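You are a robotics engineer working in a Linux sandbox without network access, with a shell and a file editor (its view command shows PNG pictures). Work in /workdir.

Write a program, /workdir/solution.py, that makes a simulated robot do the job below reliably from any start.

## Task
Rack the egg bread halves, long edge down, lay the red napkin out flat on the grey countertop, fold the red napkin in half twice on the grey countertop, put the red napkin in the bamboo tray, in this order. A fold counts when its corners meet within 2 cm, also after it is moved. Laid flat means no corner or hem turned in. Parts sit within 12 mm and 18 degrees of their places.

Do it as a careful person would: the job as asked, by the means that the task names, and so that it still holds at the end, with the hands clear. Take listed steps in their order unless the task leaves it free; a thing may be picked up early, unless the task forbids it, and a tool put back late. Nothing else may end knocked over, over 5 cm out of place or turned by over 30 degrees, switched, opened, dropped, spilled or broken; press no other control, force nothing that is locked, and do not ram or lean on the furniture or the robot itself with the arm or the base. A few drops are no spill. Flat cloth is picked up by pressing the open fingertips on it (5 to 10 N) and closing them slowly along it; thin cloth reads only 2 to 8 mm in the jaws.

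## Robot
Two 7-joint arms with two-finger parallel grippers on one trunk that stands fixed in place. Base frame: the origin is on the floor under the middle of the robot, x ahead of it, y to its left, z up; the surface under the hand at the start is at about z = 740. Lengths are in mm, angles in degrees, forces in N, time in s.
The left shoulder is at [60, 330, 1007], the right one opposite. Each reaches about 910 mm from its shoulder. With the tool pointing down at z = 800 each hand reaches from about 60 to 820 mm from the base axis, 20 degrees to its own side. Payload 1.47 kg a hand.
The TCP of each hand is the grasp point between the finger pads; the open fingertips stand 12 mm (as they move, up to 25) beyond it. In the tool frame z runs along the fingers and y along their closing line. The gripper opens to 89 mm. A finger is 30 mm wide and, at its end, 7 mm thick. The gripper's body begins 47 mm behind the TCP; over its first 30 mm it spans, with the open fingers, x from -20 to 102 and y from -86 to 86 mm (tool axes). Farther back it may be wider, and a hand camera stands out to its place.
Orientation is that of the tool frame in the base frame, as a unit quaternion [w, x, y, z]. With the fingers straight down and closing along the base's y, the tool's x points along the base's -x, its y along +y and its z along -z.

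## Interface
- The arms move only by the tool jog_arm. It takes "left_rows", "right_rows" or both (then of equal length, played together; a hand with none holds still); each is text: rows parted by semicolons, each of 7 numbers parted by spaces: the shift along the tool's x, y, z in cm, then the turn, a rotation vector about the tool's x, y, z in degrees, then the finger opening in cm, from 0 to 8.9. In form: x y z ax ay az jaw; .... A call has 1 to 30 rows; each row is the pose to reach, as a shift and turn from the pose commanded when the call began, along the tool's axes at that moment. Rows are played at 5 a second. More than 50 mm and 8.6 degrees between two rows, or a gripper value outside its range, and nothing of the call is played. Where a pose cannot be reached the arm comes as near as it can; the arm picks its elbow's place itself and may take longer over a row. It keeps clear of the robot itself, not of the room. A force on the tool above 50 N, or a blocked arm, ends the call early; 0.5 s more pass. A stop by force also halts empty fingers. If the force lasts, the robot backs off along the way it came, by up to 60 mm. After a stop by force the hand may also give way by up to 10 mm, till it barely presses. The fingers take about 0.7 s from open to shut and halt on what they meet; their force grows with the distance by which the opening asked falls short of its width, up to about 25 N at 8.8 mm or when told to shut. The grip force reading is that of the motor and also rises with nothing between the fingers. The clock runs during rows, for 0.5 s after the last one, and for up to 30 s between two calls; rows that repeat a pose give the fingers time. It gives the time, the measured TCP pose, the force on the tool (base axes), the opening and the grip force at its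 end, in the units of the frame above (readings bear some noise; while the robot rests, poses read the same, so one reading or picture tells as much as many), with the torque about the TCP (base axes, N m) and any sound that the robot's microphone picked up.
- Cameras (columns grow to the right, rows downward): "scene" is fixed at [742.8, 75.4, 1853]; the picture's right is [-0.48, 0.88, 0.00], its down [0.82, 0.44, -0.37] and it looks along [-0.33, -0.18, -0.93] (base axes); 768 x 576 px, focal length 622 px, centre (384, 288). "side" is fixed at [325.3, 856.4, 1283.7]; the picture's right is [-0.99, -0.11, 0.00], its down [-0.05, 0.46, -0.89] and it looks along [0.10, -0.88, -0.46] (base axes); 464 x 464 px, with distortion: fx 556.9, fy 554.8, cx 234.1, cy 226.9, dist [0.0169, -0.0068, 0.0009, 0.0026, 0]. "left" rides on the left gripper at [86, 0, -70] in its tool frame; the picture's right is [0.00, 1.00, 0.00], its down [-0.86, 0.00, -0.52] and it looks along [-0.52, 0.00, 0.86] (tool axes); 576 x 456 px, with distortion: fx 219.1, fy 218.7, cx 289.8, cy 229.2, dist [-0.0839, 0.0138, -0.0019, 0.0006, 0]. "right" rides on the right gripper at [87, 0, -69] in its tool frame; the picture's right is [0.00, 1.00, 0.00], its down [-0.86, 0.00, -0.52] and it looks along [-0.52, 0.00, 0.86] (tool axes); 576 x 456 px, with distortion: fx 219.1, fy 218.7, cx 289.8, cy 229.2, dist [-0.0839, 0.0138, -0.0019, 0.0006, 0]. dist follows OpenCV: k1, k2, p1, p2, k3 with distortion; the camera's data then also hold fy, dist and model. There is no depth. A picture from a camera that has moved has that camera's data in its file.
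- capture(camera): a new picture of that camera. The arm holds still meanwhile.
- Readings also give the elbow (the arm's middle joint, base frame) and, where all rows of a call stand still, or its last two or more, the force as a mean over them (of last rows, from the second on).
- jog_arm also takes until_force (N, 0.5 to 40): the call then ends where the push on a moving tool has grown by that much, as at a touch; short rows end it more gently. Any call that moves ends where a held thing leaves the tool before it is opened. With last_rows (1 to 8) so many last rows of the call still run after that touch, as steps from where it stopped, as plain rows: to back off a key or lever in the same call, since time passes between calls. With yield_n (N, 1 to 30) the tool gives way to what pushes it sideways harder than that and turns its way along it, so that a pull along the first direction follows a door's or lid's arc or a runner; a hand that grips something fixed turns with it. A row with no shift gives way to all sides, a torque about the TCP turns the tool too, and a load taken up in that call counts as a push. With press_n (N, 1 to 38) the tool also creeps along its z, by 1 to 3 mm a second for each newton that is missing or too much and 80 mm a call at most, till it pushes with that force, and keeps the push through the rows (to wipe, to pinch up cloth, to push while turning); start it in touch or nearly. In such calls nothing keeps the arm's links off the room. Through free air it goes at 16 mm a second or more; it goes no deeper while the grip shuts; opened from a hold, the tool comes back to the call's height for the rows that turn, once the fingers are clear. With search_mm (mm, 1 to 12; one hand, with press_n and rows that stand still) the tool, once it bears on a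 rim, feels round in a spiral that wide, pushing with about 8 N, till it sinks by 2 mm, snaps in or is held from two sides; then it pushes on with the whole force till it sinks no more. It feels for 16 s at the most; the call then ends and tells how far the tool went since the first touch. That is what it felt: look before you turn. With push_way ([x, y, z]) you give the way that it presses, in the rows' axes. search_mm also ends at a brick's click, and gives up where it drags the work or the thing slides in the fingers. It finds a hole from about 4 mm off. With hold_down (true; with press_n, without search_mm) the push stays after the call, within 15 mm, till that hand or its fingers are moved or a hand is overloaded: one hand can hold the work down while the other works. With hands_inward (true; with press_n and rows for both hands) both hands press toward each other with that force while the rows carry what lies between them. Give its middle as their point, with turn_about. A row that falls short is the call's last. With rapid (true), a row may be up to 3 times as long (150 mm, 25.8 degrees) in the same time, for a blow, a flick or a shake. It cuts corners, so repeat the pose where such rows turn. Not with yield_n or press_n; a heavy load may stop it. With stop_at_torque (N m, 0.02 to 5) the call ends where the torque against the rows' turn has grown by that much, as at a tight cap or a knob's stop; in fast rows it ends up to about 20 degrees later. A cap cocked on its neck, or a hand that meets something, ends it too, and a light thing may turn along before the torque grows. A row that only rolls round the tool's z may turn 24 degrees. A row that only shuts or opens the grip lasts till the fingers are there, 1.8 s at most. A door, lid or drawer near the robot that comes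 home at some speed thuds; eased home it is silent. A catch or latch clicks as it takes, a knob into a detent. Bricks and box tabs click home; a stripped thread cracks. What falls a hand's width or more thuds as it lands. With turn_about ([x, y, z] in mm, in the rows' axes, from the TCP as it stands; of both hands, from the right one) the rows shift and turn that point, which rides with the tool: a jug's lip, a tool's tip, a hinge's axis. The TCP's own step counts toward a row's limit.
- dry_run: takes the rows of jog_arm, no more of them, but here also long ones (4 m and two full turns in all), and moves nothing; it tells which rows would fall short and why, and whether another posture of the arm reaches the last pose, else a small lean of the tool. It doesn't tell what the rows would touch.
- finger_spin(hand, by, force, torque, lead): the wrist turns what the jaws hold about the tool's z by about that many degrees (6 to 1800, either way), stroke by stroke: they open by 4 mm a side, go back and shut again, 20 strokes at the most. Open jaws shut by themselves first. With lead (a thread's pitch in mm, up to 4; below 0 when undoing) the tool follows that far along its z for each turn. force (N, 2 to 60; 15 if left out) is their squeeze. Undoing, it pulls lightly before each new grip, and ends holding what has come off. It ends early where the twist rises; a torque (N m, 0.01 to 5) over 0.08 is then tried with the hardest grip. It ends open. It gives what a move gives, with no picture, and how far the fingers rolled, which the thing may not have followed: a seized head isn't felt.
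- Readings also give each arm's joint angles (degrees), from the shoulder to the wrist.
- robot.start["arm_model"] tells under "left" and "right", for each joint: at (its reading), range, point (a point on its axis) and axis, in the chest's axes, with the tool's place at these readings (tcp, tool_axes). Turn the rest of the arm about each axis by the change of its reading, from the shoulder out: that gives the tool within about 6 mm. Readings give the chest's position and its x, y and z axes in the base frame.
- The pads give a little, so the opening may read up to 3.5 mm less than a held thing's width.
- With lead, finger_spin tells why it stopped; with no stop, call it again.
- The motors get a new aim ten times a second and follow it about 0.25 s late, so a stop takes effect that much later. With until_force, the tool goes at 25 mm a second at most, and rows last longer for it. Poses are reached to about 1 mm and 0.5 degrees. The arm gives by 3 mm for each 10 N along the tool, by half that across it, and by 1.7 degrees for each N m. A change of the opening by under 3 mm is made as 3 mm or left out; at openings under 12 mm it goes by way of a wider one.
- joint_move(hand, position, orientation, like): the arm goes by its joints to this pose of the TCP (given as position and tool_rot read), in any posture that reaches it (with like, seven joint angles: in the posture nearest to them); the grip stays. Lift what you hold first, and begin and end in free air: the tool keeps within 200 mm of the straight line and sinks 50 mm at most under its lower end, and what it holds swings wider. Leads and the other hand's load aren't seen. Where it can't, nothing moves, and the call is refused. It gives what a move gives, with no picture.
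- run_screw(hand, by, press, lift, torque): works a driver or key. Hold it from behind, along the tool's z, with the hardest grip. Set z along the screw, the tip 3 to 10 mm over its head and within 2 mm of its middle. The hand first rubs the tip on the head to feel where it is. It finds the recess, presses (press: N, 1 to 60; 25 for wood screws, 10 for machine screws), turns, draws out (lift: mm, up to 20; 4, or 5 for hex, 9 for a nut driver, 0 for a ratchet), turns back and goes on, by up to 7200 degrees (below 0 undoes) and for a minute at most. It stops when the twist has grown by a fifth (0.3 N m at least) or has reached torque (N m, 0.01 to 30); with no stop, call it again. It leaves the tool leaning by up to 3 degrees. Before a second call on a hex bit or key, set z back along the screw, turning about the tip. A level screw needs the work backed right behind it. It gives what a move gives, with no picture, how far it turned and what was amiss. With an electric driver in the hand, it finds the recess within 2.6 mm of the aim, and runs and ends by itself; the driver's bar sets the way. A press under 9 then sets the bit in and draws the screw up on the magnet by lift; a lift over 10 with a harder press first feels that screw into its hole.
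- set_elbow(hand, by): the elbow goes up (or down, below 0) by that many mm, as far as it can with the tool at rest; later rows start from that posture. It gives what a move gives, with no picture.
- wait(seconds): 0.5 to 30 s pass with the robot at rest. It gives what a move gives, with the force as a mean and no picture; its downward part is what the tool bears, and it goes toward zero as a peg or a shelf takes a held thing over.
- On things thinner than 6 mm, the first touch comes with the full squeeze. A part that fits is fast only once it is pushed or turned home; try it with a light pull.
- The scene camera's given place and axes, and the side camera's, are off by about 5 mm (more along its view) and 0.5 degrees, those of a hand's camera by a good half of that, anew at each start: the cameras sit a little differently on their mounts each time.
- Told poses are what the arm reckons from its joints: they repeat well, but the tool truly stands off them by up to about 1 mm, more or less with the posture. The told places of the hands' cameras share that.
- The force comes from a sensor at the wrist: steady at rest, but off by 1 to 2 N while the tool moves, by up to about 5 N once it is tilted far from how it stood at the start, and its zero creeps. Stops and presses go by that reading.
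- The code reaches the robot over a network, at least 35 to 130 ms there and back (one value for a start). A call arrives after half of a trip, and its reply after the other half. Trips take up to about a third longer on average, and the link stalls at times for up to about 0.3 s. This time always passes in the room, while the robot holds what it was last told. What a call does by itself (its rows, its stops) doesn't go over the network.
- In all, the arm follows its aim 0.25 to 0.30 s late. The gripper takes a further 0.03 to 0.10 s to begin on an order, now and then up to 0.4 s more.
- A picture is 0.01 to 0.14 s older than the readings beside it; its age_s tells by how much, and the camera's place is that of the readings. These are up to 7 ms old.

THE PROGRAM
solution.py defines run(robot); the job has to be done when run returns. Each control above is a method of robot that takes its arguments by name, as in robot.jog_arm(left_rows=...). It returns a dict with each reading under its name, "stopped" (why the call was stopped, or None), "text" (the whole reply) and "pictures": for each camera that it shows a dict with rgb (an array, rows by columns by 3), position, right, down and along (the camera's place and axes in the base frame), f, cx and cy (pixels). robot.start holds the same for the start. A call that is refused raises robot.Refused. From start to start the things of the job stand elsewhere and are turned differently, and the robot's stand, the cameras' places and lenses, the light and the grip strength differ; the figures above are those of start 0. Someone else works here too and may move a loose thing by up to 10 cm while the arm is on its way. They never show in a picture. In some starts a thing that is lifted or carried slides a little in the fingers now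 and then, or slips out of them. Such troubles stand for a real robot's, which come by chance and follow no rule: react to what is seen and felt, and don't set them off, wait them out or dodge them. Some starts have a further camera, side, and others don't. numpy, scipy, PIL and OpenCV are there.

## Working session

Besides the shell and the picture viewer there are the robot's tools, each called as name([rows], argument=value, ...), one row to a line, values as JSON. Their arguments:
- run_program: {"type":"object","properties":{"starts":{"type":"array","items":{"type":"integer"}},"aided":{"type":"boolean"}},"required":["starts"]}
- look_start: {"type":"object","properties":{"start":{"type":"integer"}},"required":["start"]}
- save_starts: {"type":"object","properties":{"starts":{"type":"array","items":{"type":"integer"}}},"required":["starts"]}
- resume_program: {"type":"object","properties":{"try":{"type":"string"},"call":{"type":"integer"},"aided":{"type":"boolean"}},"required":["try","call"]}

Start 0 reads:
time: 0.0
left_position: [389.6, 37.4, 1078.2]
left_tool_rot: [-0.001, 0.001, 1.0, 0.001]
left_force: [0.0, 0.0, 0.0]
left_torque: [0.0, 0.0, 0.0]
left_opening: 88.8
left_grasp_force: 0.1
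left_joint angles: [32.7, -7.3, 8.3, 106.6, 1.1, 80.9, -139.4]
left_elbow: [68.0, 316.0, 1304.0]
right_position: [474.9, -417.9, 1033.4]
right_tool_rot: [0.0, 0.001, 1.0, 0.0]
right_force: [0.0, 0.0, 0.0]
right_torque: [0.0, 0.0, 0.0]
right_opening: 88.8
right_grasp_force: 0.1
right_joint angles: [-58.1, -14.6, 41.4, 117.2, 10.0, 74.0, 159.6]
right_elbow: [71.0, -280.8, 1299.9]
chest position: [0.0, -0.0, 1006.9]
chest axes: [[1.0, 0.0, 0.0], [0.0, 1.0, 0.0], [0.0, 0.0, 1.0]]
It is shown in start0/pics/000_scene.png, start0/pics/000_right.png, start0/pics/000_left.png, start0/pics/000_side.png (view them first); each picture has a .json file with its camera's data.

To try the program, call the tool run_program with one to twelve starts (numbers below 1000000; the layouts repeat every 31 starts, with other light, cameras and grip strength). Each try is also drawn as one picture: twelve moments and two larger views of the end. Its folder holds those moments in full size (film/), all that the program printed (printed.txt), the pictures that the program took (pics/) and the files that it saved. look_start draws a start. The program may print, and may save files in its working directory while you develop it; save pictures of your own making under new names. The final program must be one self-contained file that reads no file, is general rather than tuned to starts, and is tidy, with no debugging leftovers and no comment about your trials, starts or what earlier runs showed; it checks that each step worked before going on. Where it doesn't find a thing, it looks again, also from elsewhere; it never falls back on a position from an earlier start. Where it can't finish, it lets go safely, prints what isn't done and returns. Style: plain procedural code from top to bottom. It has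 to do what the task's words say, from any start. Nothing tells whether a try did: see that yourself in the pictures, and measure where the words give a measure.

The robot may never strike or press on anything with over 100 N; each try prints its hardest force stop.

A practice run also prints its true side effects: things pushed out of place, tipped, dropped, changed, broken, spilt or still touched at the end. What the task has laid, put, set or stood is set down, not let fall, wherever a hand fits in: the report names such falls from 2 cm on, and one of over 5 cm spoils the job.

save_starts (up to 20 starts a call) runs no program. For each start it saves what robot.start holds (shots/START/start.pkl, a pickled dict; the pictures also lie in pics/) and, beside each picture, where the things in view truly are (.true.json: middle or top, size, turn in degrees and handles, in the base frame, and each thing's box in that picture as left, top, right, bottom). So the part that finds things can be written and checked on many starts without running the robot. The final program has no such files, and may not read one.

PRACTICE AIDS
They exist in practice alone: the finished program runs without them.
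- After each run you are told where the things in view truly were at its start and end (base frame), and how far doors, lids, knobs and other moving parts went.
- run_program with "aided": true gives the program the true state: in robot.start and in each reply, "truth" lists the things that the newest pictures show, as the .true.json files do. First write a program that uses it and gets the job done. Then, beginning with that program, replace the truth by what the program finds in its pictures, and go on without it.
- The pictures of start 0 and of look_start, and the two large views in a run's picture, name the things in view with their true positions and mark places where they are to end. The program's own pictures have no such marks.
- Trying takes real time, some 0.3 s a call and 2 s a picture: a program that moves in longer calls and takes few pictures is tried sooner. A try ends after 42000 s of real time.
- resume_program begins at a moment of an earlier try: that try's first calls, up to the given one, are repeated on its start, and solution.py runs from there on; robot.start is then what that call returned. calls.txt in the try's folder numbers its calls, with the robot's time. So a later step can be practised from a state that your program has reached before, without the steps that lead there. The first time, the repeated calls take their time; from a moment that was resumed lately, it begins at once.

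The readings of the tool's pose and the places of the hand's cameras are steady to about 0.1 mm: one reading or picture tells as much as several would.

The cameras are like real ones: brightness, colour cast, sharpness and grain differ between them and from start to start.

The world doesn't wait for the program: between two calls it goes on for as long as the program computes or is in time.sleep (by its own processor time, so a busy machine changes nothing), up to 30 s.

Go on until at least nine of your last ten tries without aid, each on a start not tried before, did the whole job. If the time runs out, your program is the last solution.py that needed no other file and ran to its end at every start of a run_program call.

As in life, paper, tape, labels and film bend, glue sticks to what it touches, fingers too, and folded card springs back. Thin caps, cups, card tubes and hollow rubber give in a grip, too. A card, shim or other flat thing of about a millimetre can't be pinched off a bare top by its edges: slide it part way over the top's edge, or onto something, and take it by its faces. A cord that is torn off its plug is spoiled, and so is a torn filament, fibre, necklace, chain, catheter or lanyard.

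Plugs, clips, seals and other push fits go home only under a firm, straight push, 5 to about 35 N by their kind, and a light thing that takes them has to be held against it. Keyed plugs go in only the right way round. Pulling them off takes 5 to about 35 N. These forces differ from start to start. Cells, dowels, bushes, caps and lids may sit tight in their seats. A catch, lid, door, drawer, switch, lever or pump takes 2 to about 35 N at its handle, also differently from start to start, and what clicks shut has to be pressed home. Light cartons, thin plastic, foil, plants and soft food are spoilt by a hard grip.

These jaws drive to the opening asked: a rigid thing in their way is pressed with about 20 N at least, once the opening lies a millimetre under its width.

```bash
cd /workdir; ls -laR . | head -50; cat start0/pics/*.json; nproc; free -g; python3 -c "import cv2, scipy, numpy; print(cv2.__version__, scipy.__version__, numpy.__version__)"
```

```text
.:
total 16
drwxr-xr-x  4 agent agent 4096 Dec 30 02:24 .
drwxr-xr-x 22 root  root  4096 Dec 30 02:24 ..
drwxr-xr-x  2 agent agent 4096 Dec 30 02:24 pics
drwxr-xr-x  3 agent agent 4096 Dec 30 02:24 start0

./pics:
total 8
drwxr-xr-x 2 agent agent 4096 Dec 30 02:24 .
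drwxr-xr-x 4 agent agent 4096 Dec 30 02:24 ..

./start0:
total 12
drwxr-xr-x 3 agent agent 4096 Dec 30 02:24 .
drwxr-xr-x 4 agent agent 4096 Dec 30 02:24 ..
drwxr-xr-x 2 agent agent 4096 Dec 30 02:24 pics

./start0/pics:
total 1724
drwxr-xr-x 2 agent agent   4096 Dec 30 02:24 .
drwxr-xr-x 3 agent agent   4096 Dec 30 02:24 ..
-rw-r--r-- 1 agent agent    271 Jan  1  1970 000_left.json
-rw-r--r-- 1 agent agent 394474 Jan  1  1970 000_left.png
-rw-r--r-- 1 agent agent    273 Jan  1  1970 000_right.json
-rw-r--r-- 1 agent agent 391756 Jan  1  1970 000_right.png
-rw-r--r-- 1 agent agent    194 Jan  1  1970 000_scene.json
-rw-r--r-- 1 agent agent 649251 Jan  1  1970 000_scene.png
-rw-r--r-- 1 agent agent    275 Jan  1  1970 000_side.json
-rw-r--r-- 1 agent agent 296655 Jan  1  1970 000_side.png
{"position": [303.8, 38.1, 1148.7], "right": [0.0011, 1.0, 0.0013], "down": [0.8576, -0.0016, 0.5142], "along": [0.5142, 0.0005, -0.8576], "f": 219.1, "cx": 289.8, "cy": 229.2, "fy": 218.7, "dist": [-0.0839, 0.0138, -0.0019, 0.0006, 0], "model": "radial", "age_s": 0.035}{"position": [387.2, -417.2, 1102.7], "right": [0.0012, 1.0, -0.0009], "down": [0.856, -0.0006, 0.5171], "along": [0.5171, -0.0014, -0.856], "f": 219.1, "cx": 289.8, "cy": 229.2, "fy": 218.7, "dist": [-0.0839, 0.0138, -0.0019, 0.0006, 0], "model": "radial", "age_s": 0.043}{"position": [742.8, 75.4, 1853.0], "right": [-0.4756, 0.8797, 0.0], "down": [0.816, 0.4412, -0.3736], "along": [-0.3286, -0.1777, -0.9276], "f": 622.4, "cx": 384.0, "cy": 288.0, "age_s": 0.041}{"position": [325.3, 856.4, 1283.7], "right": [-0.9935, -0.1141, 0.0], "down": [-0.0525, 0.4574, -0.8877], "along": [0.1013, -0.8819, -0.4604], "f": 556.9, "cx": 234.1, "cy": 226.9, "fy": 554.8, "dist": [0.0169, -0.0068, 0.0009, 0.0026, 0], "model": "radial", "age_s":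 0.025}2
               total        used        free      shared  buff/cache   available
Mem:               3           0           3           0           0           3
Swap:              0           0           0
4.12.0 1.16.1 2.3.5
```

View /workdir/start0/pics/000_scene.png

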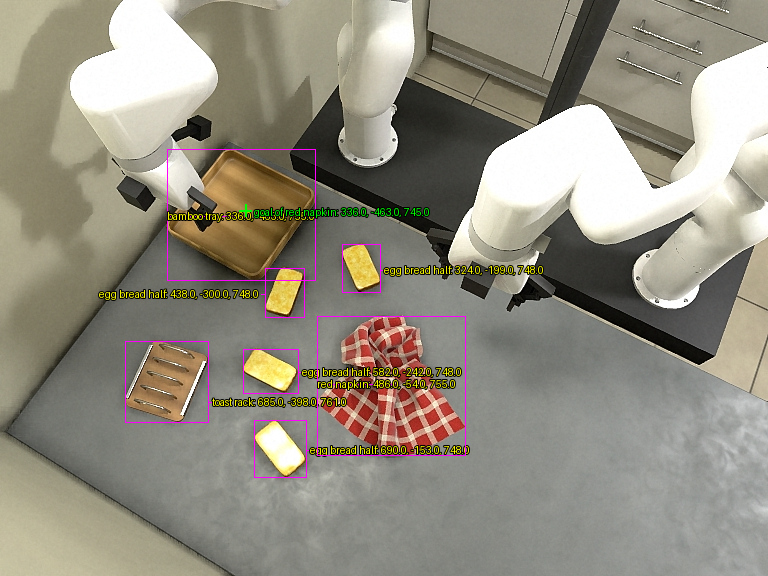

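View /workdir/start0/pics/000_right.png

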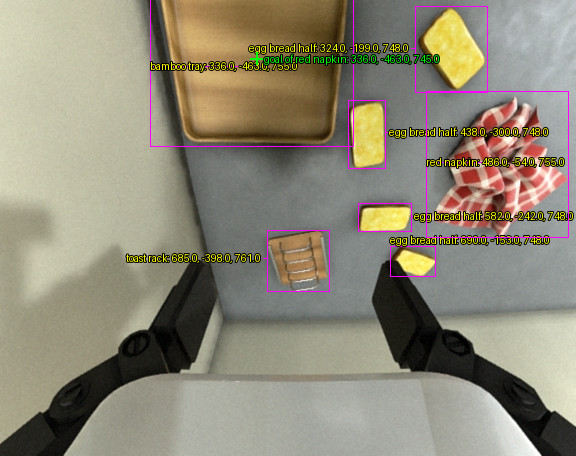

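View /workdir/start0/pics/000_left.png

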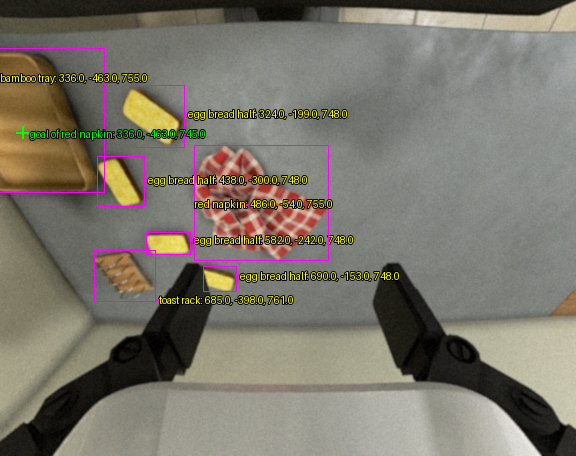

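View /workdir/start0/pics/000_side.png

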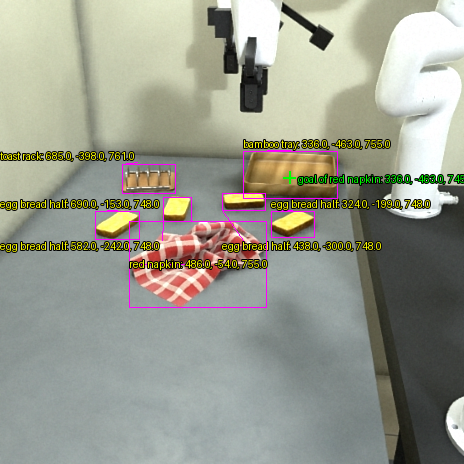

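save_starts(starts=[0,1,2,3,4,5,6,7,8,9,10,11,12,13,14,15,16,17,18,19])

```text
shots/0: start.pkl, pics/000_scene.true.json, pics/000_right.true.json, pics/000_left.true.json, pics/000_side.true.json
shots/1: start.pkl, pics/000_scene.true.json, pics/000_right.true.json, pics/000_left.true.json, pics/000_side.true.json
shots/2: start.pkl, pics/000_scene.true.json, pics/000_right.true.json, pics/000_left.true.json, pics/000_side.true.json
shots/3: start.pkl, pics/000_scene.true.json, pics/000_right.true.json, pics/000_left.true.json, pics/000_side.true.json
shots/4: start.pkl, pics/000_scene.true.json, pics/000_right.true.json, pics/000_left.true.json, pics/000_side.true.json
shots/5: start.pkl, pics/000_scene.true.json, pics/000_right.true.json, pics/000_left.true.json, pics/000_side.true.json
shots/6: start.pkl, pics/000_scene.true.json, pics/000_right.true.json, pics/000_left.true.json, pics/000_side.true.json
shots/7: start.pkl, pics/000_scene.true.json, pics/000_right.true.json, pics/000_left.true.json, pics/000_side.true.json
shots/8: start.pkl, pics/000_scene.true.json, pics/000_right.true.json, pics/000_left.true.json, pics/000_side.true.json
shots/9: start.pkl, pics/000_scene.true.json, pics/000_right.true.json, pics/000_left.true.json, pics/000_side.true.json
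shots/10: start.pkl, pics/000_scene.true.json, pics/000_right.true.json, pics/000_left.true.json, pics/000_side.true.json
shots/11: start.pkl, pics/000_scene.true.json, pics/000_right.true.json, pics/000_left.true.json, pics/000_side.true.json
shots/12: start.pkl, pics/000_scene.true.json, pics/000_right.true.json, pics/000_left.true.json, pics/000_side.true.json
shots/13: start.pkl, pics/000_scene.true.json, pics/000_right.true.json, pics/000_left.true.json, pics/000_side.true.json
shots/14: start.pkl, pics/000_scene.true.json, pics/000_right.true.json, pics/000_left.true.json, pics/000_side.true.json
shots/15: start.pkl, pics/000_scene.true.json, pics/000_right.true.json, pics/000_left.true.json, pics/000_side.true.json
shots/16: start.pkl, pics/000_scene.true.json, pics/000_right.true.json, pics/000_left.true.json, pics/000_side.true.json
shots/17: start.pkl, pics/000_scene.true.json, pics/000_right.true.json, pics/000_left.true.json, pics/000_side.true.json
shots/18: start.pkl, pics/000_scene.true.json, pics/000_right.true.json, pics/000_left.true.json, pics/000_side.true.json
shots/19: start.pkl, pics/000_scene.true.json, pics/000_right.true.json, pics/000_left.true.json, pics/000_side.true.json
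```

```bash
cd /workdir; ls -R shots | head -40; cat shots/0/pics/*scene*.true.json
```

```text
shots:
0
1
10
11
12
13
14
15
16
17
18
19
2
3
4
5
6
7
8
9

shots/0:
pics
start.pkl

shots/0/pics:
000_left.json
000_left.png
000_left.true.json
000_right.json
000_right.png
000_right.true.json
000_scene.json
000_scene.png
000_scene.true.json
000_side.json
000_side.png
000_side.true.json

{"time_s": 0.0, "things": [{"name": "toast rack", "centre": [685.0, -398.0, 761.0], "size": [112.0, 128.0, 42.0], "yaw": -78.0, "tilt": 0, "foot_top_z": [740.0, 782.0], "box": [125, 341, 208, 422]}, {"name": "egg bread half", "centre": [324.0, -199.0, 748.0], "size": [93.0, 49.0, 17.0], "yaw": 51.0, "tilt": 0, "foot_top_z": [740.0, 757.0], "box": [342, 244, 380, 292]}, {"name": "egg bread half", "centre": [438.0, -300.0, 748.0], "size": [93.0, 49.0, 17.0], "yaw": 13.0, "tilt": 0, "foot_top_z": [740.0, 757.0], "box": [265, 268, 304, 317]}, {"name": "egg bread half", "centre": [690.0, -153.0, 748.0], "size": [93.0, 49.0, 17.0], "yaw": -110.0, "tilt": 0, "foot_top_z": [740.0, 757.0], "box": [254, 420, 306, 477]}, {"name": "egg bread half", "centre": [582.0, -242.0, 748.0], "size": [93.0, 49.0, 17.0], "yaw": -88.0, "tilt": 0, "foot_top_z": [740.0, 757.0], "box": [243, 349, 298, 393]}, {"name": "red napkin", "centre": [486.0, -54.0, 755.0], "corners": [[373.0, -81.0, 750.0], [588.0, -142.0, 741.0], [616.0, 6.0, 763.0], [501.0, 114.0, 741.0]], "top_z": 796.0, "own_corners": [[443.0, -83.0, 741.0], [381.0, -41.0, 755.0], [501.0, 114.0, 741.0], [588.0, -142.0, 741.0]], "lies_open": 0.37, "box": [317, 316, 465, 455]}, {"name": "grey countertop", "top": [548.0, 153.0, 740.0], "size": [1473.0, 680.0], "yaw": 90.0}, {"name": "napkin tray", "top": [336.0, -463.0, 745.0], "size": [210.0, 210.0], "yaw": -91.0},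 {"name": "bamboo tray", "centre": [336.0, -463.0, 755.0], "size": [220.0, 220.0, 30.0], "yaw": -91.0, "tilt": 0, "foot_top_z": [740.0, 770.0], "box": [167, 149, 315, 280]}]}
```

save_starts(starts=[20,21,22,23,24,25,26,27,28,29,30,31,32,33,34,35,36,37,38,39])

```text
shots/20: start.pkl, pics/000_scene.true.json, pics/000_right.true.json, pics/000_left.true.json, pics/000_side.true.json
shots/21: start.pkl, pics/000_scene.true.json, pics/000_right.true.json, pics/000_left.true.json, pics/000_side.true.json
shots/22: start.pkl, pics/000_scene.true.json, pics/000_right.true.json, pics/000_left.true.json, pics/000_side.true.json
shots/23: start.pkl, pics/000_scene.true.json, pics/000_right.true.json, pics/000_left.true.json, pics/000_side.true.json
shots/24: start.pkl, pics/000_scene.true.json, pics/000_right.true.json, pics/000_left.true.json, pics/000_side.true.json
shots/25: start.pkl, pics/000_scene.true.json, pics/000_right.true.json, pics/000_left.true.json, pics/000_side.true.json
shots/26: start.pkl, pics/000_scene.true.json, pics/000_right.true.json, pics/000_left.true.json, pics/000_side.true.json
shots/27: start.pkl, pics/000_scene.true.json, pics/000_right.true.json, pics/000_left.true.json, pics/000_side.true.json
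shots/28: start.pkl, pics/000_scene.true.json, pics/000_right.true.json, pics/000_left.true.json, pics/000_side.true.json
shots/29: start.pkl, pics/000_scene.true.json, pics/000_right.true.json, pics/000_left.true.json, pics/000_side.true.json
shots/30: start.pkl, pics/000_scene.true.json, pics/000_right.true.json, pics/000_left.true.json, pics/000_side.true.json
shots/31: start.pkl, pics/000_scene.true.json, pics/000_right.true.json, pics/000_left.true.json, pics/000_side.true.json
shots/32: start.pkl, pics/000_scene.true.json, pics/000_right.true.json, pics/000_left.true.json, pics/000_side.true.json
shots/33: start.pkl, pics/000_scene.true.json, pics/000_right.true.json, pics/000_left.true.json, pics/000_side.true.json
shots/34: start.pkl, pics/000_scene.true.json, pics/000_right.true.json, pics/000_left.true.json, pics/000_side.true.json
shots/35: start.pkl, pics/000_scene.true.json, pics/000_right.true.json, pics/000_left.true.json, pics/000_side.true.json
shots/36: start.pkl, pics/000_scene.true.json, pics/000_right.true.json, pics/000_left.true.json, pics/000_side.true.json
shots/37: start.pkl, pics/000_scene.true.json, pics/000_right.true.json, pics/000_left.true.json, pics/000_side.true.json
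shots/38: start.pkl, pics/000_scene.true.json, pics/000_right.true.json, pics/000_left.true.json, pics/000_side.true.json
shots/39: start.pkl, pics/000_scene.true.json, pics/000_right.true.json, pics/000_left.true.json, pics/000_side.true.json
```

```bash
cd /workdir; cat > /tmp/summ.py <<'E'
import json,glob,pickle,sys
import numpy as np
for s in range(40):
    try: T=json.load(open(f'shots/{s}/pics/000_scene.true.json'))['things']
    except Exception as e: continue
    st=pickle.load(open(f'shots/{s}/start.pkl','rb'))
    print('==',s,list(st['pictures']), st['left_position'],st['right_position'],st['chest position'], st['pictures']['scene']['position'])
    for t in T:
        print('   ',t['name'],t.get('centre',t.get('top')),t.get('size'),t.get('yaw'),t.get('lies_open',''),t.get('top_z',''),t.get('own_corners',''))
E
python3 /tmp/summ.py > /tmp/summ.txt; head -200 /tmp/summ.txt; python3 -c "
import pickle
st=pickle.load(open('shots/0/start.pkl','rb'))
for k,v in st.items():
    if k!='pictures': print(k,v)
print({k:(v if k!='rgb' else v.shape) for k,v in st['pictures']['left'].items()})
"
```

```text
== 0 ['scene', 'right', 'left', 'side'] [389.6, 37.4, 1078.2] [474.9, -417.9, 1033.4] [0.0, -0.0, 1006.9] [ 742.8   75.4 1853. ]
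    toast rack [685.0, -398.0, 761.0] [112.0, 128.0, 42.0] -78.0   
    egg bread half [324.0, -199.0, 748.0] [93.0, 49.0, 17.0] 51.0   
    egg bread half [438.0, -300.0, 748.0] [93.0, 49.0, 17.0] 13.0   
    egg bread half [690.0, -153.0, 748.0] [93.0, 49.0, 17.0] -110.0   
    egg bread half [582.0, -242.0, 748.0] [93.0, 49.0, 17.0] -88.0   
    red napkin [486.0, -54.0, 755.0] None None 0.37 796.0 [[443.0, -83.0, 741.0], [381.0, -41.0, 755.0], [501.0, 114.0, 741.0], [588.0, -142.0, 741.0]]
    grey countertop [548.0, 153.0, 740.0] [1473.0, 680.0] 90.0   
    napkin tray [336.0, -463.0, 745.0] [210.0, 210.0] -91.0   
    bamboo tray [336.0, -463.0, 755.0] [220.0, 220.0, 30.0] -91.0   
== 1 ['scene', 'right', 'left', 'side'] [453.3, 93.7, 988.8] [461.5, -268.5, 1005.2] [-0.1, -0.1, 1007.0] [ 556.6  394.8 1868.9]
    toast rack [621.0, -436.0, 761.0] [112.0, 128.0, 42.0] 73.0   
    egg bread half [324.0, -228.0, 748.0] [93.0, 49.0, 17.0] 98.0   
    egg bread half [421.0, -214.0, 748.0] [93.0, 49.0, 17.0] -92.0   
    egg bread half [563.0, -163.0, 748.0] [93.0, 49.0, 17.0] -90.0   
    egg bread half [652.0, -291.0, 748.0] [93.0, 49.0, 17.0] -59.0   
    red napkin [562.0, 29.0, 755.0] None None 0.32 797.0 [[536.0, -14.0, 741.0], [471.0, -16.0, 756.0], [493.0, 132.0, 741.0], [649.0, 20.0, 741.0]]
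    grey countertop [598.0, 203.0, 740.0] [1473.0, 680.0] 90.0   
    napkin tray [400.0, -410.0, 745.0] [210.0, 210.0] -90.0   
    bamboo tray [400.0, -410.0, 755.0] [220.0, 220.0, 30.0] -90.0   
== 2 ['scene', 'right', 'left', 'side'] [391.0, 27.2, 1059.6] [425.2, -322.5, 1016.2] [-0.0, 0.1, 1006.9] [ 458.1   84.3 1904.1]
    toast rack [723.0, -414.0, 761.0] [112.0, 128.0, 42.0] 27.0   
    egg bread half [360.0, -208.0, 748.0] [93.0, 49.0, 17.0] 59.0   
    egg bread half [456.0, -247.0, 748.0] [93.0, 49.0, 17.0] 84.0   
    egg bread half [708.0, -230.0, 748.0] [93.0, 49.0, 17.0] -76.0   
    egg bread half [554.0, -209.0, 748.0] [93.0, 49.0, 17.0] 19.0   
    red napkin [571.0, -47.0, 754.0] None None 0.36 794.0 [[523.0, -76.0, 740.0], [475.0, -7.0, 741.0], [631.0, 27.0, 747.0], [643.0, -168.0, 741.0]]
    grey countertop [648.0, 153.0, 740.0] [1473.0, 680.0] 90.0   
    napkin tray [496.0, -434.0, 745.0] [210.0, 210.0] -86.0   
    bamboo tray [496.0, -434.0, 755.0] [220.0, 220.0, 30.0] -86.0   
== 3 ['scene', 'right', 'left', 'side'] [385.0, 71.8, 1059.4] [420.7, -256.6, 1015.3] [-0.1, -0.1, 1007.1] [ 567.9  -89.5 1938.8]
    toast rack [643.0, -430.0, 761.0] [112.0, 128.0, 42.0] 127.0   
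    egg bread half [313.0, -189.0, 748.0] [93.0, 49.0, 17.0] -99.0   
    egg bread half [408.0, -180.0, 748.0] [93.0, 49.0, 17.0] -85.0   
    egg bread half [528.0, -209.0, 748.0] [93.0, 49.0, 17.0] -68.0   
    egg bread half [773.0, -177.0, 748.0] [93.0, 49.0, 17.0] -26.0   
    red napkin [534.0, -13.0, 755.0] None None 0.3 794.0 [[507.0, -57.0, 741.0], [440.0, -12.0, 755.0], [468.0, 53.0, 741.0], [662.0, -64.0, 741.0]]
    grey countertop [598.0, 203.0, 740.0] [1473.0, 680.0] 90.0   
    napkin tray [420.0, -406.0, 745.0] [210.0, 210.0] -88.0   
    bamboo tray [420.0, -406.0, 755.0] [220.0, 220.0, 30.0] -88.0   
== 4 ['scene', 'right', 'left', 'side'] [388.5, 49.1, 1057.7] [479.5, -318.1, 1026.8] [-0.0, 0.1, 1006.9] [ 564.7 -384.1 1875.7]
    toast rack [690.0, -427.0, 761.0] [112.0, 128.0, 42.0] -7.0   
    egg bread half [413.0, -158.0, 748.0] [93.0, 49.0, 17.0] 2.0   
    egg bread half [326.0, -59.0, 748.0] [93.0, 49.0, 17.0] 105.0   
    egg bread half [700.0, -228.0, 748.0] [93.0, 49.0, 17.0] 6.0   
    egg bread half [559.0, -235.0, 748.0] [93.0, 49.0, 17.0] 115.0   
    red napkin [524.0, 42.0, 755.0] None None 0.33 796.0 [[500.0, -5.0, 741.0], [424.0, 37.0, 741.0], [461.0, 136.0, 741.0], [643.0, 17.0, 741.0]]
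    grey countertop [598.0, 203.0, 740.0] [1473.0, 680.0] 90.0   
    napkin tray [438.0, -414.0, 745.0] [210.0, 210.0] -89.0   
    bamboo tray [438.0, -414.0, 755.0] [220.0, 220.0, 30.0] -89.0   
== 5 ['scene', 'right', 'left', 'side'] [492.2, 22.3, 1006.3] [428.6, -453.2, 1036.9] [-0.1, -0.1, 1007.0] [ 765.4 -272.1 1868.8]
    toast rack [616.0, -468.0, 761.0] [112.0, 128.0, 42.0] 153.0   
    egg bread half [291.0, -273.0, 748.0] [93.0, 49.0, 17.0] -6.0   
    egg bread half [304.0, -159.0, 748.0] [93.0, 49.0, 17.0] -178.0   
    egg bread half [506.0, -291.0, 748.0] [93.0, 49.0, 17.0] -176.0   
    egg bread half [687.0, -311.0, 748.0] [93.0, 49.0, 17.0] 112.0   
    red napkin [478.0, -71.0, 757.0] None None 0.32 804.0 [[436.0, -106.0, 741.0], [381.0, -45.0, 750.0], [435.0, 17.0, 741.0], [585.0, -148.0, 741.0]]
    grey countertop [548.0, 153.0, 740.0] [1473.0, 680.0] 90.0   
    napkin tray [369.0, -458.0, 745.0] [210.0, 210.0] -91.0   
    bamboo tray [369.0, -458.0, 755.0] [220.0, 220.0, 30.0] -91.0   
== 6 ['scene', 'right', 'left', 'side'] [440.0, 142.9, 1051.7] [407.5, -218.3, 1066.3] [0.1, -0.0, 1007.0] [ 267.7   56.3 1931.4]
    toast rack [694.0, -312.0, 761.0] [112.0, 128.0, 42.0] 120.0   
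    egg bread half [295.0, -9.0, 748.0] [93.0, 49.0, 17.0] 20.0   
    egg bread half [312.0, -163.0, 748.0] [93.0, 49.0, 17.0] -110.0   
    egg bread half [406.0, -141.0, 748.0] [93.0, 49.0, 17.0] 106.0   
    egg bread half [604.0, -139.0, 748.0] [93.0, 49.0, 17.0] -81.0   
    red napkin [477.0, 77.0, 753.0] None None 0.38 787.0 [[436.0, 42.0, 741.0], [382.0, 112.0, 741.0], [465.0, 225.0, 741.0], [607.0, -10.0, 741.0]]
    grey countertop [548.0, 253.0, 740.0] [1473.0, 680.0] 90.0   
    napkin tray [329.0, -362.0, 745.0] [210.0, 210.0] -88.0   
    bamboo tray [329.0, -362.0, 755.0] [220.0, 220.0, 30.0] -88.0   
== 7 ['scene', 'right', 'left', 'side'] [448.2, 114.6, 1044.4] [421.7, -327.5, 1031.7] [-0.0, 0.2, 1007.1] [ 866.5 -283.  1889.4]
    toast rack [823.0, -426.0, 761.0] [112.0, 128.0, 42.0] 41.0   
    egg bread half [359.0, -239.0, 748.0] [93.0, 49.0, 17.0] -83.0   
    egg bread half [472.0, -265.0, 748.0] [93.0, 49.0, 17.0] -86.0   
    egg bread half [754.0, -176.0, 748.0] [93.0, 49.0, 17.0] 57.0   
    egg bread half [576.0, -264.0, 748.0] [93.0, 49.0, 17.0] -101.0   
    red napkin [531.0, -44.0, 757.0] None None 0.33 800.0 [[488.0, -86.0, 741.0], [437.0, 0.0, 755.0], [553.0, 21.0, 741.0], [614.0, -151.0, 741.0]]
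    grey countertop [648.0, 153.0, 740.0] [1473.0, 680.0] 90.0   
    napkin tray [458.0, -453.0, 745.0] [210.0, 210.0] -90.0   
    bamboo tray [458.0, -453.0, 755.0] [220.0, 220.0, 30.0] -90.0   
== 8 ['scene', 'right', 'left', 'side'] [451.5, 99.0, 1016.4] [394.1, -241.4, 1045.1] [-0.0, 0.2, 1006.9] [ 393.6 -132.  2250.9]
    toast rack [612.0, -381.0, 761.0] [112.0, 128.0, 42.0] -178.0   
    egg bread half [331.0, -206.0, 748.0] [93.0, 49.0, 17.0] 166.0   
    egg bread half [459.0, -200.0, 748.0] [93.0, 49.0, 17.0] -136.0   
    egg bread half [738.0, -155.0, 748.0] [93.0, 49.0, 17.0] 156.0   
    egg bread half [580.0, -207.0, 748.0] [93.0, 49.0, 17.0] 5.0   
    red napkin [557.0, 8.0, 757.0] None None 0.3 797.0 [[520.0, -33.0, 740.0], [456.0, 17.0, 741.0], [509.0, 130.0, 741.0], [670.0, -21.0, 741.0]]
    grey countertop [598.0, 203.0, 740.0] [1473.0, 680.0] 90.0   
    napkin tray [397.0, -398.0, 745.0] [210.0, 210.0] -94.0   
    bamboo tray [397.0, -398.0, 755.0] [220.0, 220.0, 30.0] -94.0   
== 9 ['scene', 'right', 'left', 'side'] [454.2, 87.4, 1047.5] [387.9, -336.3, 1086.8] [-0.1, 0.0, 1006.9] [ 779.8  -73.8 1955.1]
    toast rack [775.0, -483.0, 761.0] [112.0, 128.0, 42.0] 168.0   
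    egg bread half [372.0, -147.0, 748.0] [93.0, 49.0, 17.0] -69.0   
    egg bread half [723.0, -257.0, 748.0] [93.0, 49.0, 17.0] -92.0   
    egg bread half [598.0, -224.0, 748.0] [93.0, 49.0, 17.0] -71.0   
    egg bread half [480.0, -208.0, 748.0] [93.0, 49.0, 17.0] 71.0   
    red napkin [540.0, -10.0, 756.0] None None 0.34 798.0 [[509.0, -53.0, 741.0], [445.0, -16.0, 751.0], [481.0, 116.0, 741.0], [653.0, -61.0, 745.0]]
    grey countertop [648.0, 153.0, 740.0] [1473.0, 680.0] 90.0   
    napkin tray [433.0, -420.0, 745.0] [210.0, 210.0] -88.0   
    bamboo tray [433.0, -420.0, 755.0] [220.0, 220.0, 30.0] -88.0   
== 10 ['scene', 'right', 'left', 'side'] [457.9, -65.4, 1004.1] [383.6, -506.8, 1094.5] [0.0, -0.2, 1007.0] [ 855.9  -53.5 1852.3]
    toast rack [804.0, -589.0, 761.0] [112.0, 128.0, 42.0] 140.0   
    egg bread half [385.0, -418.0, 748.0] [93.0, 49.0, 17.0] 98.0   
    egg bread half [464.0, -395.0, 748.0] [93.0, 49.0, 17.0] -88.0   
    egg bread half [544.0, -447.0, 748.0] [93.0, 49.0, 17.0] -75.0   
    egg bread half [775.0, -396.0, 748.0] [93.0, 49.0, 17.0] 89.0   
    red napkin [585.0, -252.0, 754.0] None None 0.36 794.0 [[555.0, -289.0, 741.0], [491.0, -232.0, 744.0], [554.0, -147.0, 741.0], [716.0, -321.0, 741.0]]
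    grey countertop [648.0, -47.0, 740.0] [1473.0, 680.0] 90.0   
    napkin tray [450.0, -660.0, 745.0] [210.0, 210.0] -90.0   
    bamboo tray [450.0, -660.0, 755.0] [220.0, 220.0, 30.0] -90.0   
== 11 ['scene', 'right', 'left', 'side'] [390.3, 30.0, 1063.6] [474.3, -431.0, 988.9] [-0.1, -0.1, 1007.0] [ 648.6  -42.6 1942.4]
    toast rack [762.0, -439.0, 761.0] [112.0, 128.0, 42.0] -61.0   
    egg bread half [372.0, -214.0, 748.0] [93.0, 49.0, 17.0] 120.0   
    egg bread half [464.0, -220.0, 748.0] [93.0, 49.0, 17.0] -91.0   
    egg bread half [567.0, -245.0, 748.0] [93.0, 49.0, 17.0] 159.0   
    egg bread half [775.0, -256.0, 748.0] [93.0, 49.0, 17.0] -46.0   
    red napkin [613.0, -35.0, 757.0] None None 0.34 804.0 [[579.0, -70.0, 741.0], [512.0, -23.0, 756.0], [633.0, 73.0, 742.0], [723.0, -106.0, 743.0]]
    grey countertop [648.0, 153.0, 740.0] [1473.0, 680.0] 90.0   
    napkin tray [460.0, -450.0, 745.0] [210.0, 210.0] -93.0   
    bamboo tray [460.0, -450.0, 755.0] [220.0, 220.0, 30.0] -93.0   
== 12 ['scene', 'right', 'left', 'side'] [458.6, 65.7, 1020.4] [482.0, -273.5, 985.1] [0.0, -0.1, 1006.9] [ 103.1   51.2 1861.8]
    toast rack [734.0, -372.0, 761.0] [112.0, 128.0, 42.0] 111.0   
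    egg bread half [384.0, -220.0, 748.0] [93.0, 49.0, 17.0] 177.0   
    egg bread half [747.0, -176.0, 748.0] [93.0, 49.0, 17.0] 30.0   
    egg bread half [497.0, -233.0, 748.0] [93.0, 49.0, 17.0] -91.0   
    egg bread half [607.0, -203.0, 748.0] [93.0, 49.0, 17.0] 80.0   
    red napkin [485.0, 8.0, 756.0] None None 0.35 803.0 [[452.0, -25.0, 740.0], [394.0, 37.0, 749.0], [514.0, 175.0, 741.0], [586.0, -76.0, 745.0]]
    grey countertop [598.0, 203.0, 740.0] [1473.0, 680.0] 90.0   
    napkin tray [400.0, -410.0, 745.0] [210.0, 210.0] -90.0   
    bamboo tray [400.0, -410.0, 755.0] [220.0, 220.0, 30.0] -90.0   
== 13 ['scene', 'right', 'left', 'side'] [451.0, 102.7, 1011.0] [391.6, -363.4, 1078.8] [-0.0, -0.0, 1006.9] [ 757.3 -177.  1845.5]
    toast rack [694.0, -342.0, 761.0] [112.0, 128.0, 42.0] 89.0   
    egg bread half [282.0, -254.0, 748.0] [93.0, 49.0, 17.0] -91.0   
    egg bread half [378.0, -211.0, 748.0] [93.0, 49.0, 17.0] -96.0   
    egg bread half [453.0, -248.0, 748.0] [93.0, 49.0, 17.0] -93.0   
    egg bread half [648.0, -216.0, 748.0] [93.0, 49.0, 17.0] 75.0   
    red napkin [507.0, -27.0, 755.0] None None 0.36 795.0 [[476.0, -79.0, 741.0], [409.0, -45.0, 754.0], [504.0, 61.0, 741.0], [645.0, -81.0, 742.0]]
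    grey countertop [548.0, 153.0, 740.0] [1473.0, 680.0] 90.0   
    napkin tray [366.0, -444.0, 745.0] [210.0, 210.0] -92.0   
    bamboo tray [366.0, -444.0, 755.0] [220.0, 220.0, 30.0] -92.0   
== 14 ['scene', 'right', 'left', 'side'] [531.0, 16.6, 1042.2] [406.3, -347.1, 1051.5] [-0.1, 0.0, 1007.0] [ 612.3 -293.5 1903.1]
    toast rack [720.0, -510.0, 761.0] [112.0, 128.0, 42.0] 109.0   
    egg bread half [408.0, -196.0, 748.0] [93.0, 49.0, 17.0] -106.0   
    egg bread half [471.0, -319.0, 748.0] [93.0, 49.0, 17.0] -91.0   
    egg bread half [556.0, -340.0, 748.0] [93.0, 49.0, 17.0] -64.0   
    egg bread half [776.0, -282.0, 748.0] [93.0, 49.0, 17.0] -122.0   
    red napkin [622.0, -168.0, 760.0] None None 0.24 812.0 [[588.0, -197.0, 740.0], [532.0, -127.0, 745.0], [662.0, -79.0, 774.0], [733.0, -246.0, 749.0]]
    grey countertop [648.0, 53.0, 740.0] [1473.0, 680.0] 90.0   
    napkin tray [466.0, -557.0, 745.0] [210.0, 210.0] -95.0   
    bamboo tray [466.0, -557.0, 755.0] [220.0, 220.0, 30.0] -95.0   
== 15 ['scene', 'right', 'left', 'side'] [451.8, 99.6, 1026.6] [341.4, -192.0, 1026.3] [-0.2, -0.0, 1006.8] [ 563.1 -231.4 1880.8]
    toast rack [563.0, -347.0, 761.0] [112.0, 128.0, 42.0] 134.0   
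    egg bread half [286.0, -10.0, 748.0] [93.0, 49.0, 17.0] -124.0   
    egg bread half [347.0, -178.0, 748.0] [93.0, 49.0, 17.0] -108.0   
    egg bread half [449.0, -172.0, 748.0] [93.0, 49.0, 17.0] -98.0   
    egg bread half [575.0, -142.0, 748.0] [93.0, 49.0, 17.0] 153.0   
    red napkin [455.0, 64.0, 756.0] None None 0.35 802.0 [[423.0, 23.0, 740.0], [369.0, 86.0, 741.0], [438.0, 157.0, 741.0], [567.0, -30.0, 743.0]]
    grey countertop [548.0, 253.0, 740.0] [1473.0, 680.0] 90.0   
    napkin tray [350.0, -360.0, 745.0] [210.0, 210.0] -90.0   
    bamboo tray [350.0, -360.0, 755.0] [220.0, 220.0, 30.0] -90.0   
== 16 ['scene', 'right', 'left', 'side'] [387.4, 56.2, 1094.5] [431.1, -315.1, 1059.2] [-0.0, 0.0, 1007.0] [ 617.5 -201.7 1917.6]
    toast rack [684.0, -419.0, 761.0] [112.0, 128.0, 42.0] -52.0   
    egg bread half [257.0, -259.0, 748.0] [93.0, 49.0, 17.0] -157.0   
    egg bread half [353.0, -220.0, 748.0] [93.0, 49.0, 17.0] -92.0   
    egg bread half [436.0, -233.0, 748.0] [93.0, 49.0, 17.0] -83.0   
    egg bread half [647.0, -223.0, 748.0] [93.0, 49.0, 17.0] 65.0   
    red napkin [443.0, 1.0, 761.0] None None 0.24 812.0 [[414.0, -40.0, 741.0], [382.0, 42.0, 789.0], [391.0, 67.0, 751.0], [532.0, -49.0, 741.0]]
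    grey countertop [548.0, 153.0, 740.0] [1473.0, 680.0] 90.0   
    napkin tray [340.0, -452.0, 745.0] [210.0, 210.0] -84.0   
    bamboo tray [340.0, -452.0, 755.0] [220.0, 220.0, 30.0] -84.0   
== 17 ['scene', 'right', 'left', 'side'] [452.9, 94.3, 1048.5] [467.0, -258.7, 1012.7] [-0.0, 0.2, 1007.1] [ 800.7  -79.5 1849.6]
    toast rack [612.0, -385.0, 761.0] [112.0, 128.0, 42.0] 117.0   
    egg bread half [322.0, -188.0, 748.0] [93.0, 49.0, 17.0] -136.0   
    egg bread half [431.0, -190.0, 748.0] [93.0, 49.0, 17.0] -88.0   
    egg bread half [504.0, -210.0, 748.0] [93.0, 49.0, 17.0] 96.0   
    egg bread half [714.0, -204.0, 748.0] [93.0, 49.0, 17.0] -161.0   
    red napkin [514.0, 26.0, 758.0] None None 0.31 809.0 [[456.0, 29.0, 741.0], [420.0, 88.0, 741.0], [543.0, 111.0, 741.0], [569.0, -114.0, 744.0]]
    grey countertop [598.0, 203.0, 740.0] [1473.0, 680.0] 90.0   
    napkin tray [400.0, -410.0, 745.0] [210.0, 210.0] -90.0   
    bamboo tray [400.0, -410.0, 755.0] [220.0, 220.0, 30.0] -90.0   
== 18 ['scene', 'right', 'left', 'side'] [385.4, 70.8, 1075.6] [417.6, -294.7, 1056.1] [0.0, -0.0, 1007.0] [ 704.2 -141.6 1882.5]
    toast rack [774.0, -316.0, 761.0] [112.0, 128.0, 42.0] -95.0   
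    egg bread half [304.0, -139.0, 748.0] [93.0, 49.0, 17.0] -82.0   
    egg bread half [382.0, -172.0, 748.0] [93.0, 49.0, 17.0] -96.0   
    egg bread half [501.0, -163.0, 748.0] [93.0, 49.0, 17.0] 123.0   
    egg bread half [595.0, -198.0, 748.0] [93.0, 49.0, 17.0] 90.0   
    red napkin [551.0, -5.0, 754.0] None None 0.34 789.0 [[514.0, -48.0, 741.0], [452.0, 9.0, 743.0], [554.0, 118.0, 741.0], [669.0, -70.0, 741.0]]
    grey countertop [598.0, 203.0, 740.0] [1473.0, 680.0] 90.0   
    napkin tray [404.0, -402.0, 745.0] [210.0, 210.0] -83.0   
    bamboo tray [404.0, -402.0, 755.0] [220.0, 220.0, 30.0] -83.0   
== 19 ['scene', 'right', 'left', 'side'] [463.0, -7.8, 1026.1] [459.1, -447.5, 1034.5] [-0.1, 0.1, 1006.9] [ 688.3   86.4 1869.6]
    toast rack [599.0, -431.0, 761.0] [112.0, 128.0, 42.0] -153.0   
    egg bread half [251.0, -266.0, 748.0] [93.0, 49.0, 17.0] 107.0   
    egg bread half [349.0, -204.0, 748.0] [93.0, 49.0, 17.0] -108.0   
    egg bread half [433.0, -234.0, 748.0] [93.0, 49.0, 17.0] -92.0   
    egg bread half [557.0, -280.0, 748.0] [93.0, 49.0, 17.0] -107.0   
    red napkin [489.0, -30.0, 753.0] None None 0.34 792.0 [[460.0, -64.0, 741.0], [394.0, -49.0, 766.0], [416.0, 84.0, 741.0], [589.0, -28.0, 741.0]]
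    grey countertop [548.0, 153.0, 740.0] [1473.0, 680.0] 90.0   
    napkin tray [353.0, -460.0, 745.0] [210.0, 210.0] -88.0   
    bamboo tray [353.0, -460.0, 755.0] [220.0, 220.0, 30.0] -88.0   
stopped None
text time: 0.0
left_position: [389.6, 37.4, 1078.2]
left_tool_rot: [-0.001, 0.001, 1.0, 0.001]
left_force: [0.0, 0.0, 0.0]
left_torque: [0.0, 0.0, 0.0]
left_opening: 88.8
left_grasp_force: 0.1
left_joint angles: [32.7, -7.3, 8.3, 106.6, 1.1, 80.9, -139.4]
left_elbow: [68.0, 316.0, 1304.0]
right_position: [474.9, -417.9, 1033.4]
right_tool_rot: [0.0, 0.001, 1.0, 0.0]
right_force: [0.0, 0.0, 0.0]
right_torque: [0.0, 0.0, 0.0]
right_opening: 88.8
right_grasp_force: 0.1
right_joint angles: [-58.1, -14.6, 41.4, 117.2, 10.0, 74.0, 159.6]
right_elbow: [71.0, -280.8, 1299.9]
chest position: [0.0, -0.0, 1006.9]
chest axes: [[1.0, 0.0, 0.0], [0.0, 1.0, 0.0], [0.0, 0.0, 1.0]]
time 0.0
left_position [389.6, 37.4, 1078.2]
left_tool_rot [-0.001, 0.001, 1.0, 0.001]
left_force [0.0, 0.0, 0.0]
left_torque [0.0, 0.0, 0.0]
left_opening 88.8
left_grasp_force 0.1
left_joint angles [32.7, -7.3, 8.3, 106.6, 1.1, 80.9, -139.4]
left_elbow [68.0, 316.0, 1304.0]
right_position [474.9, -417.9, 1033.4]
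right_tool_rot [0.0, 0.001, 1.0, 0.0]
right_force [0.0, 0.0, 0.0]
right_torque [0.0, 0.0, 0.0]
right_opening 88.8
right_grasp_force 0.1
right_joint angles [-58.1, -14.6, 41.4, 117.2, 10.0, 74.0, 159.6]
right_elbow [71.0, -280.8, 1299.9]
chest position [0.0, -0.0, 1006.9]
chest axes [[1.0, 0.0, 0.0], [0.0, 1.0, 0.0], [0.0, 0.0, 1.0]]
arm_model {'left': {'at': [32.67, -7.34, 8.25, 106.57, 1.08, 80.86, -139.39], 'range': [[-175.0, 175.0], [-116.0, 118.0], [-175.0, 175.0], [-3.0, 181.0], [-175.0, 175.0], [-95.0, 178.0], [-175.0, 175.0]], 'point': [[60.0, 330.0, 0.0], [60.0, 330.0, 0.0], [28.5, 350.2, 290.6], [67.8, 316.0, 297.2], [332.7, 86.4, 318.3], [332.7, 86.4, 318.3], [390.1, 37.0, 221.1]], 'axis': [[0.0, 0.0, -1.0], [0.5399, 0.8418, 0.0], [0.1075, -0.0689, -0.9918], [0.6541, 0.7562, 0.0183], [-0.7483, 0.6434, 0.1616], [0.6519, 0.7583, -0.0002], [0.0023, -0.0017, 1.0]], 'slides': [False, False, False, False, False, False, False], 'tcp': [389.7, 37.3, 71.3], 'tool_axes': [[-1.0, 0.0014, 0.0023], [0.0014, 1.0, 0.0017], [-0.0023, 0.0017, -1.0]]}, 'right': {'at': [-58.14, -14.6, 41.36, 117.2, 9.97, 74.05, 159.62], 'range': [[-175.0, 175.0], [-116.0, 118.0], [-175.0, 175.0], [-3.0, 181.0], [-175.0, 175.0], [-95.0, 178.0], [-175.0, 175.0]], 'point': [[60.0, -330.0, 0.0], [60.0, -330.0, 0.0], [21.0, -267.3, 283.5], [70.6, -281.3, 293.5], [403.5, -391.2, 273.0], [403.5, -391.2, 273.0], [474.8, -417.8, 176.1]], 'axis': [[0.0, 0.0, 1.0], [0.8493, 0.5279, 0.0], [-0.1331, 0.2141, 0.9677], [0.2999, 0.9393, -0.1666], [0.901, -0.3363, -0.274], [0.3496, 0.9369, 0.0], [0.0008, -0.0003, -1.0]], 'slides': [False, False, False, False, False, False, False], 'tcp': [474.9, -417.9, 26.3], 'tool_axes': [[-1.0, 0.0014, -0.0008], [0.0014, 1.0, -0.0003], [0.0008, -0.0003, -1.0]]}}
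{'position': array([ 303.8,   38.1, 1148.7]), 'right': array([0.0011, 1.    , 0.0013]), 'down': array([ 0.8576, -0.0016,  0.5142]), 'along': array([ 5.142e-01,  5.000e-04, -8.576e-01]), 'f': 219.1, 'cx': 289.8, 'cy': 229.2, 'fy': 218.7, 'dist': array([-0.0839,  0.0138, -0.0019,  0.0006,  0.    ]), 'model': 'radial', 'age_s': 0.035, 'rgb': (456, 576, 3)}
```

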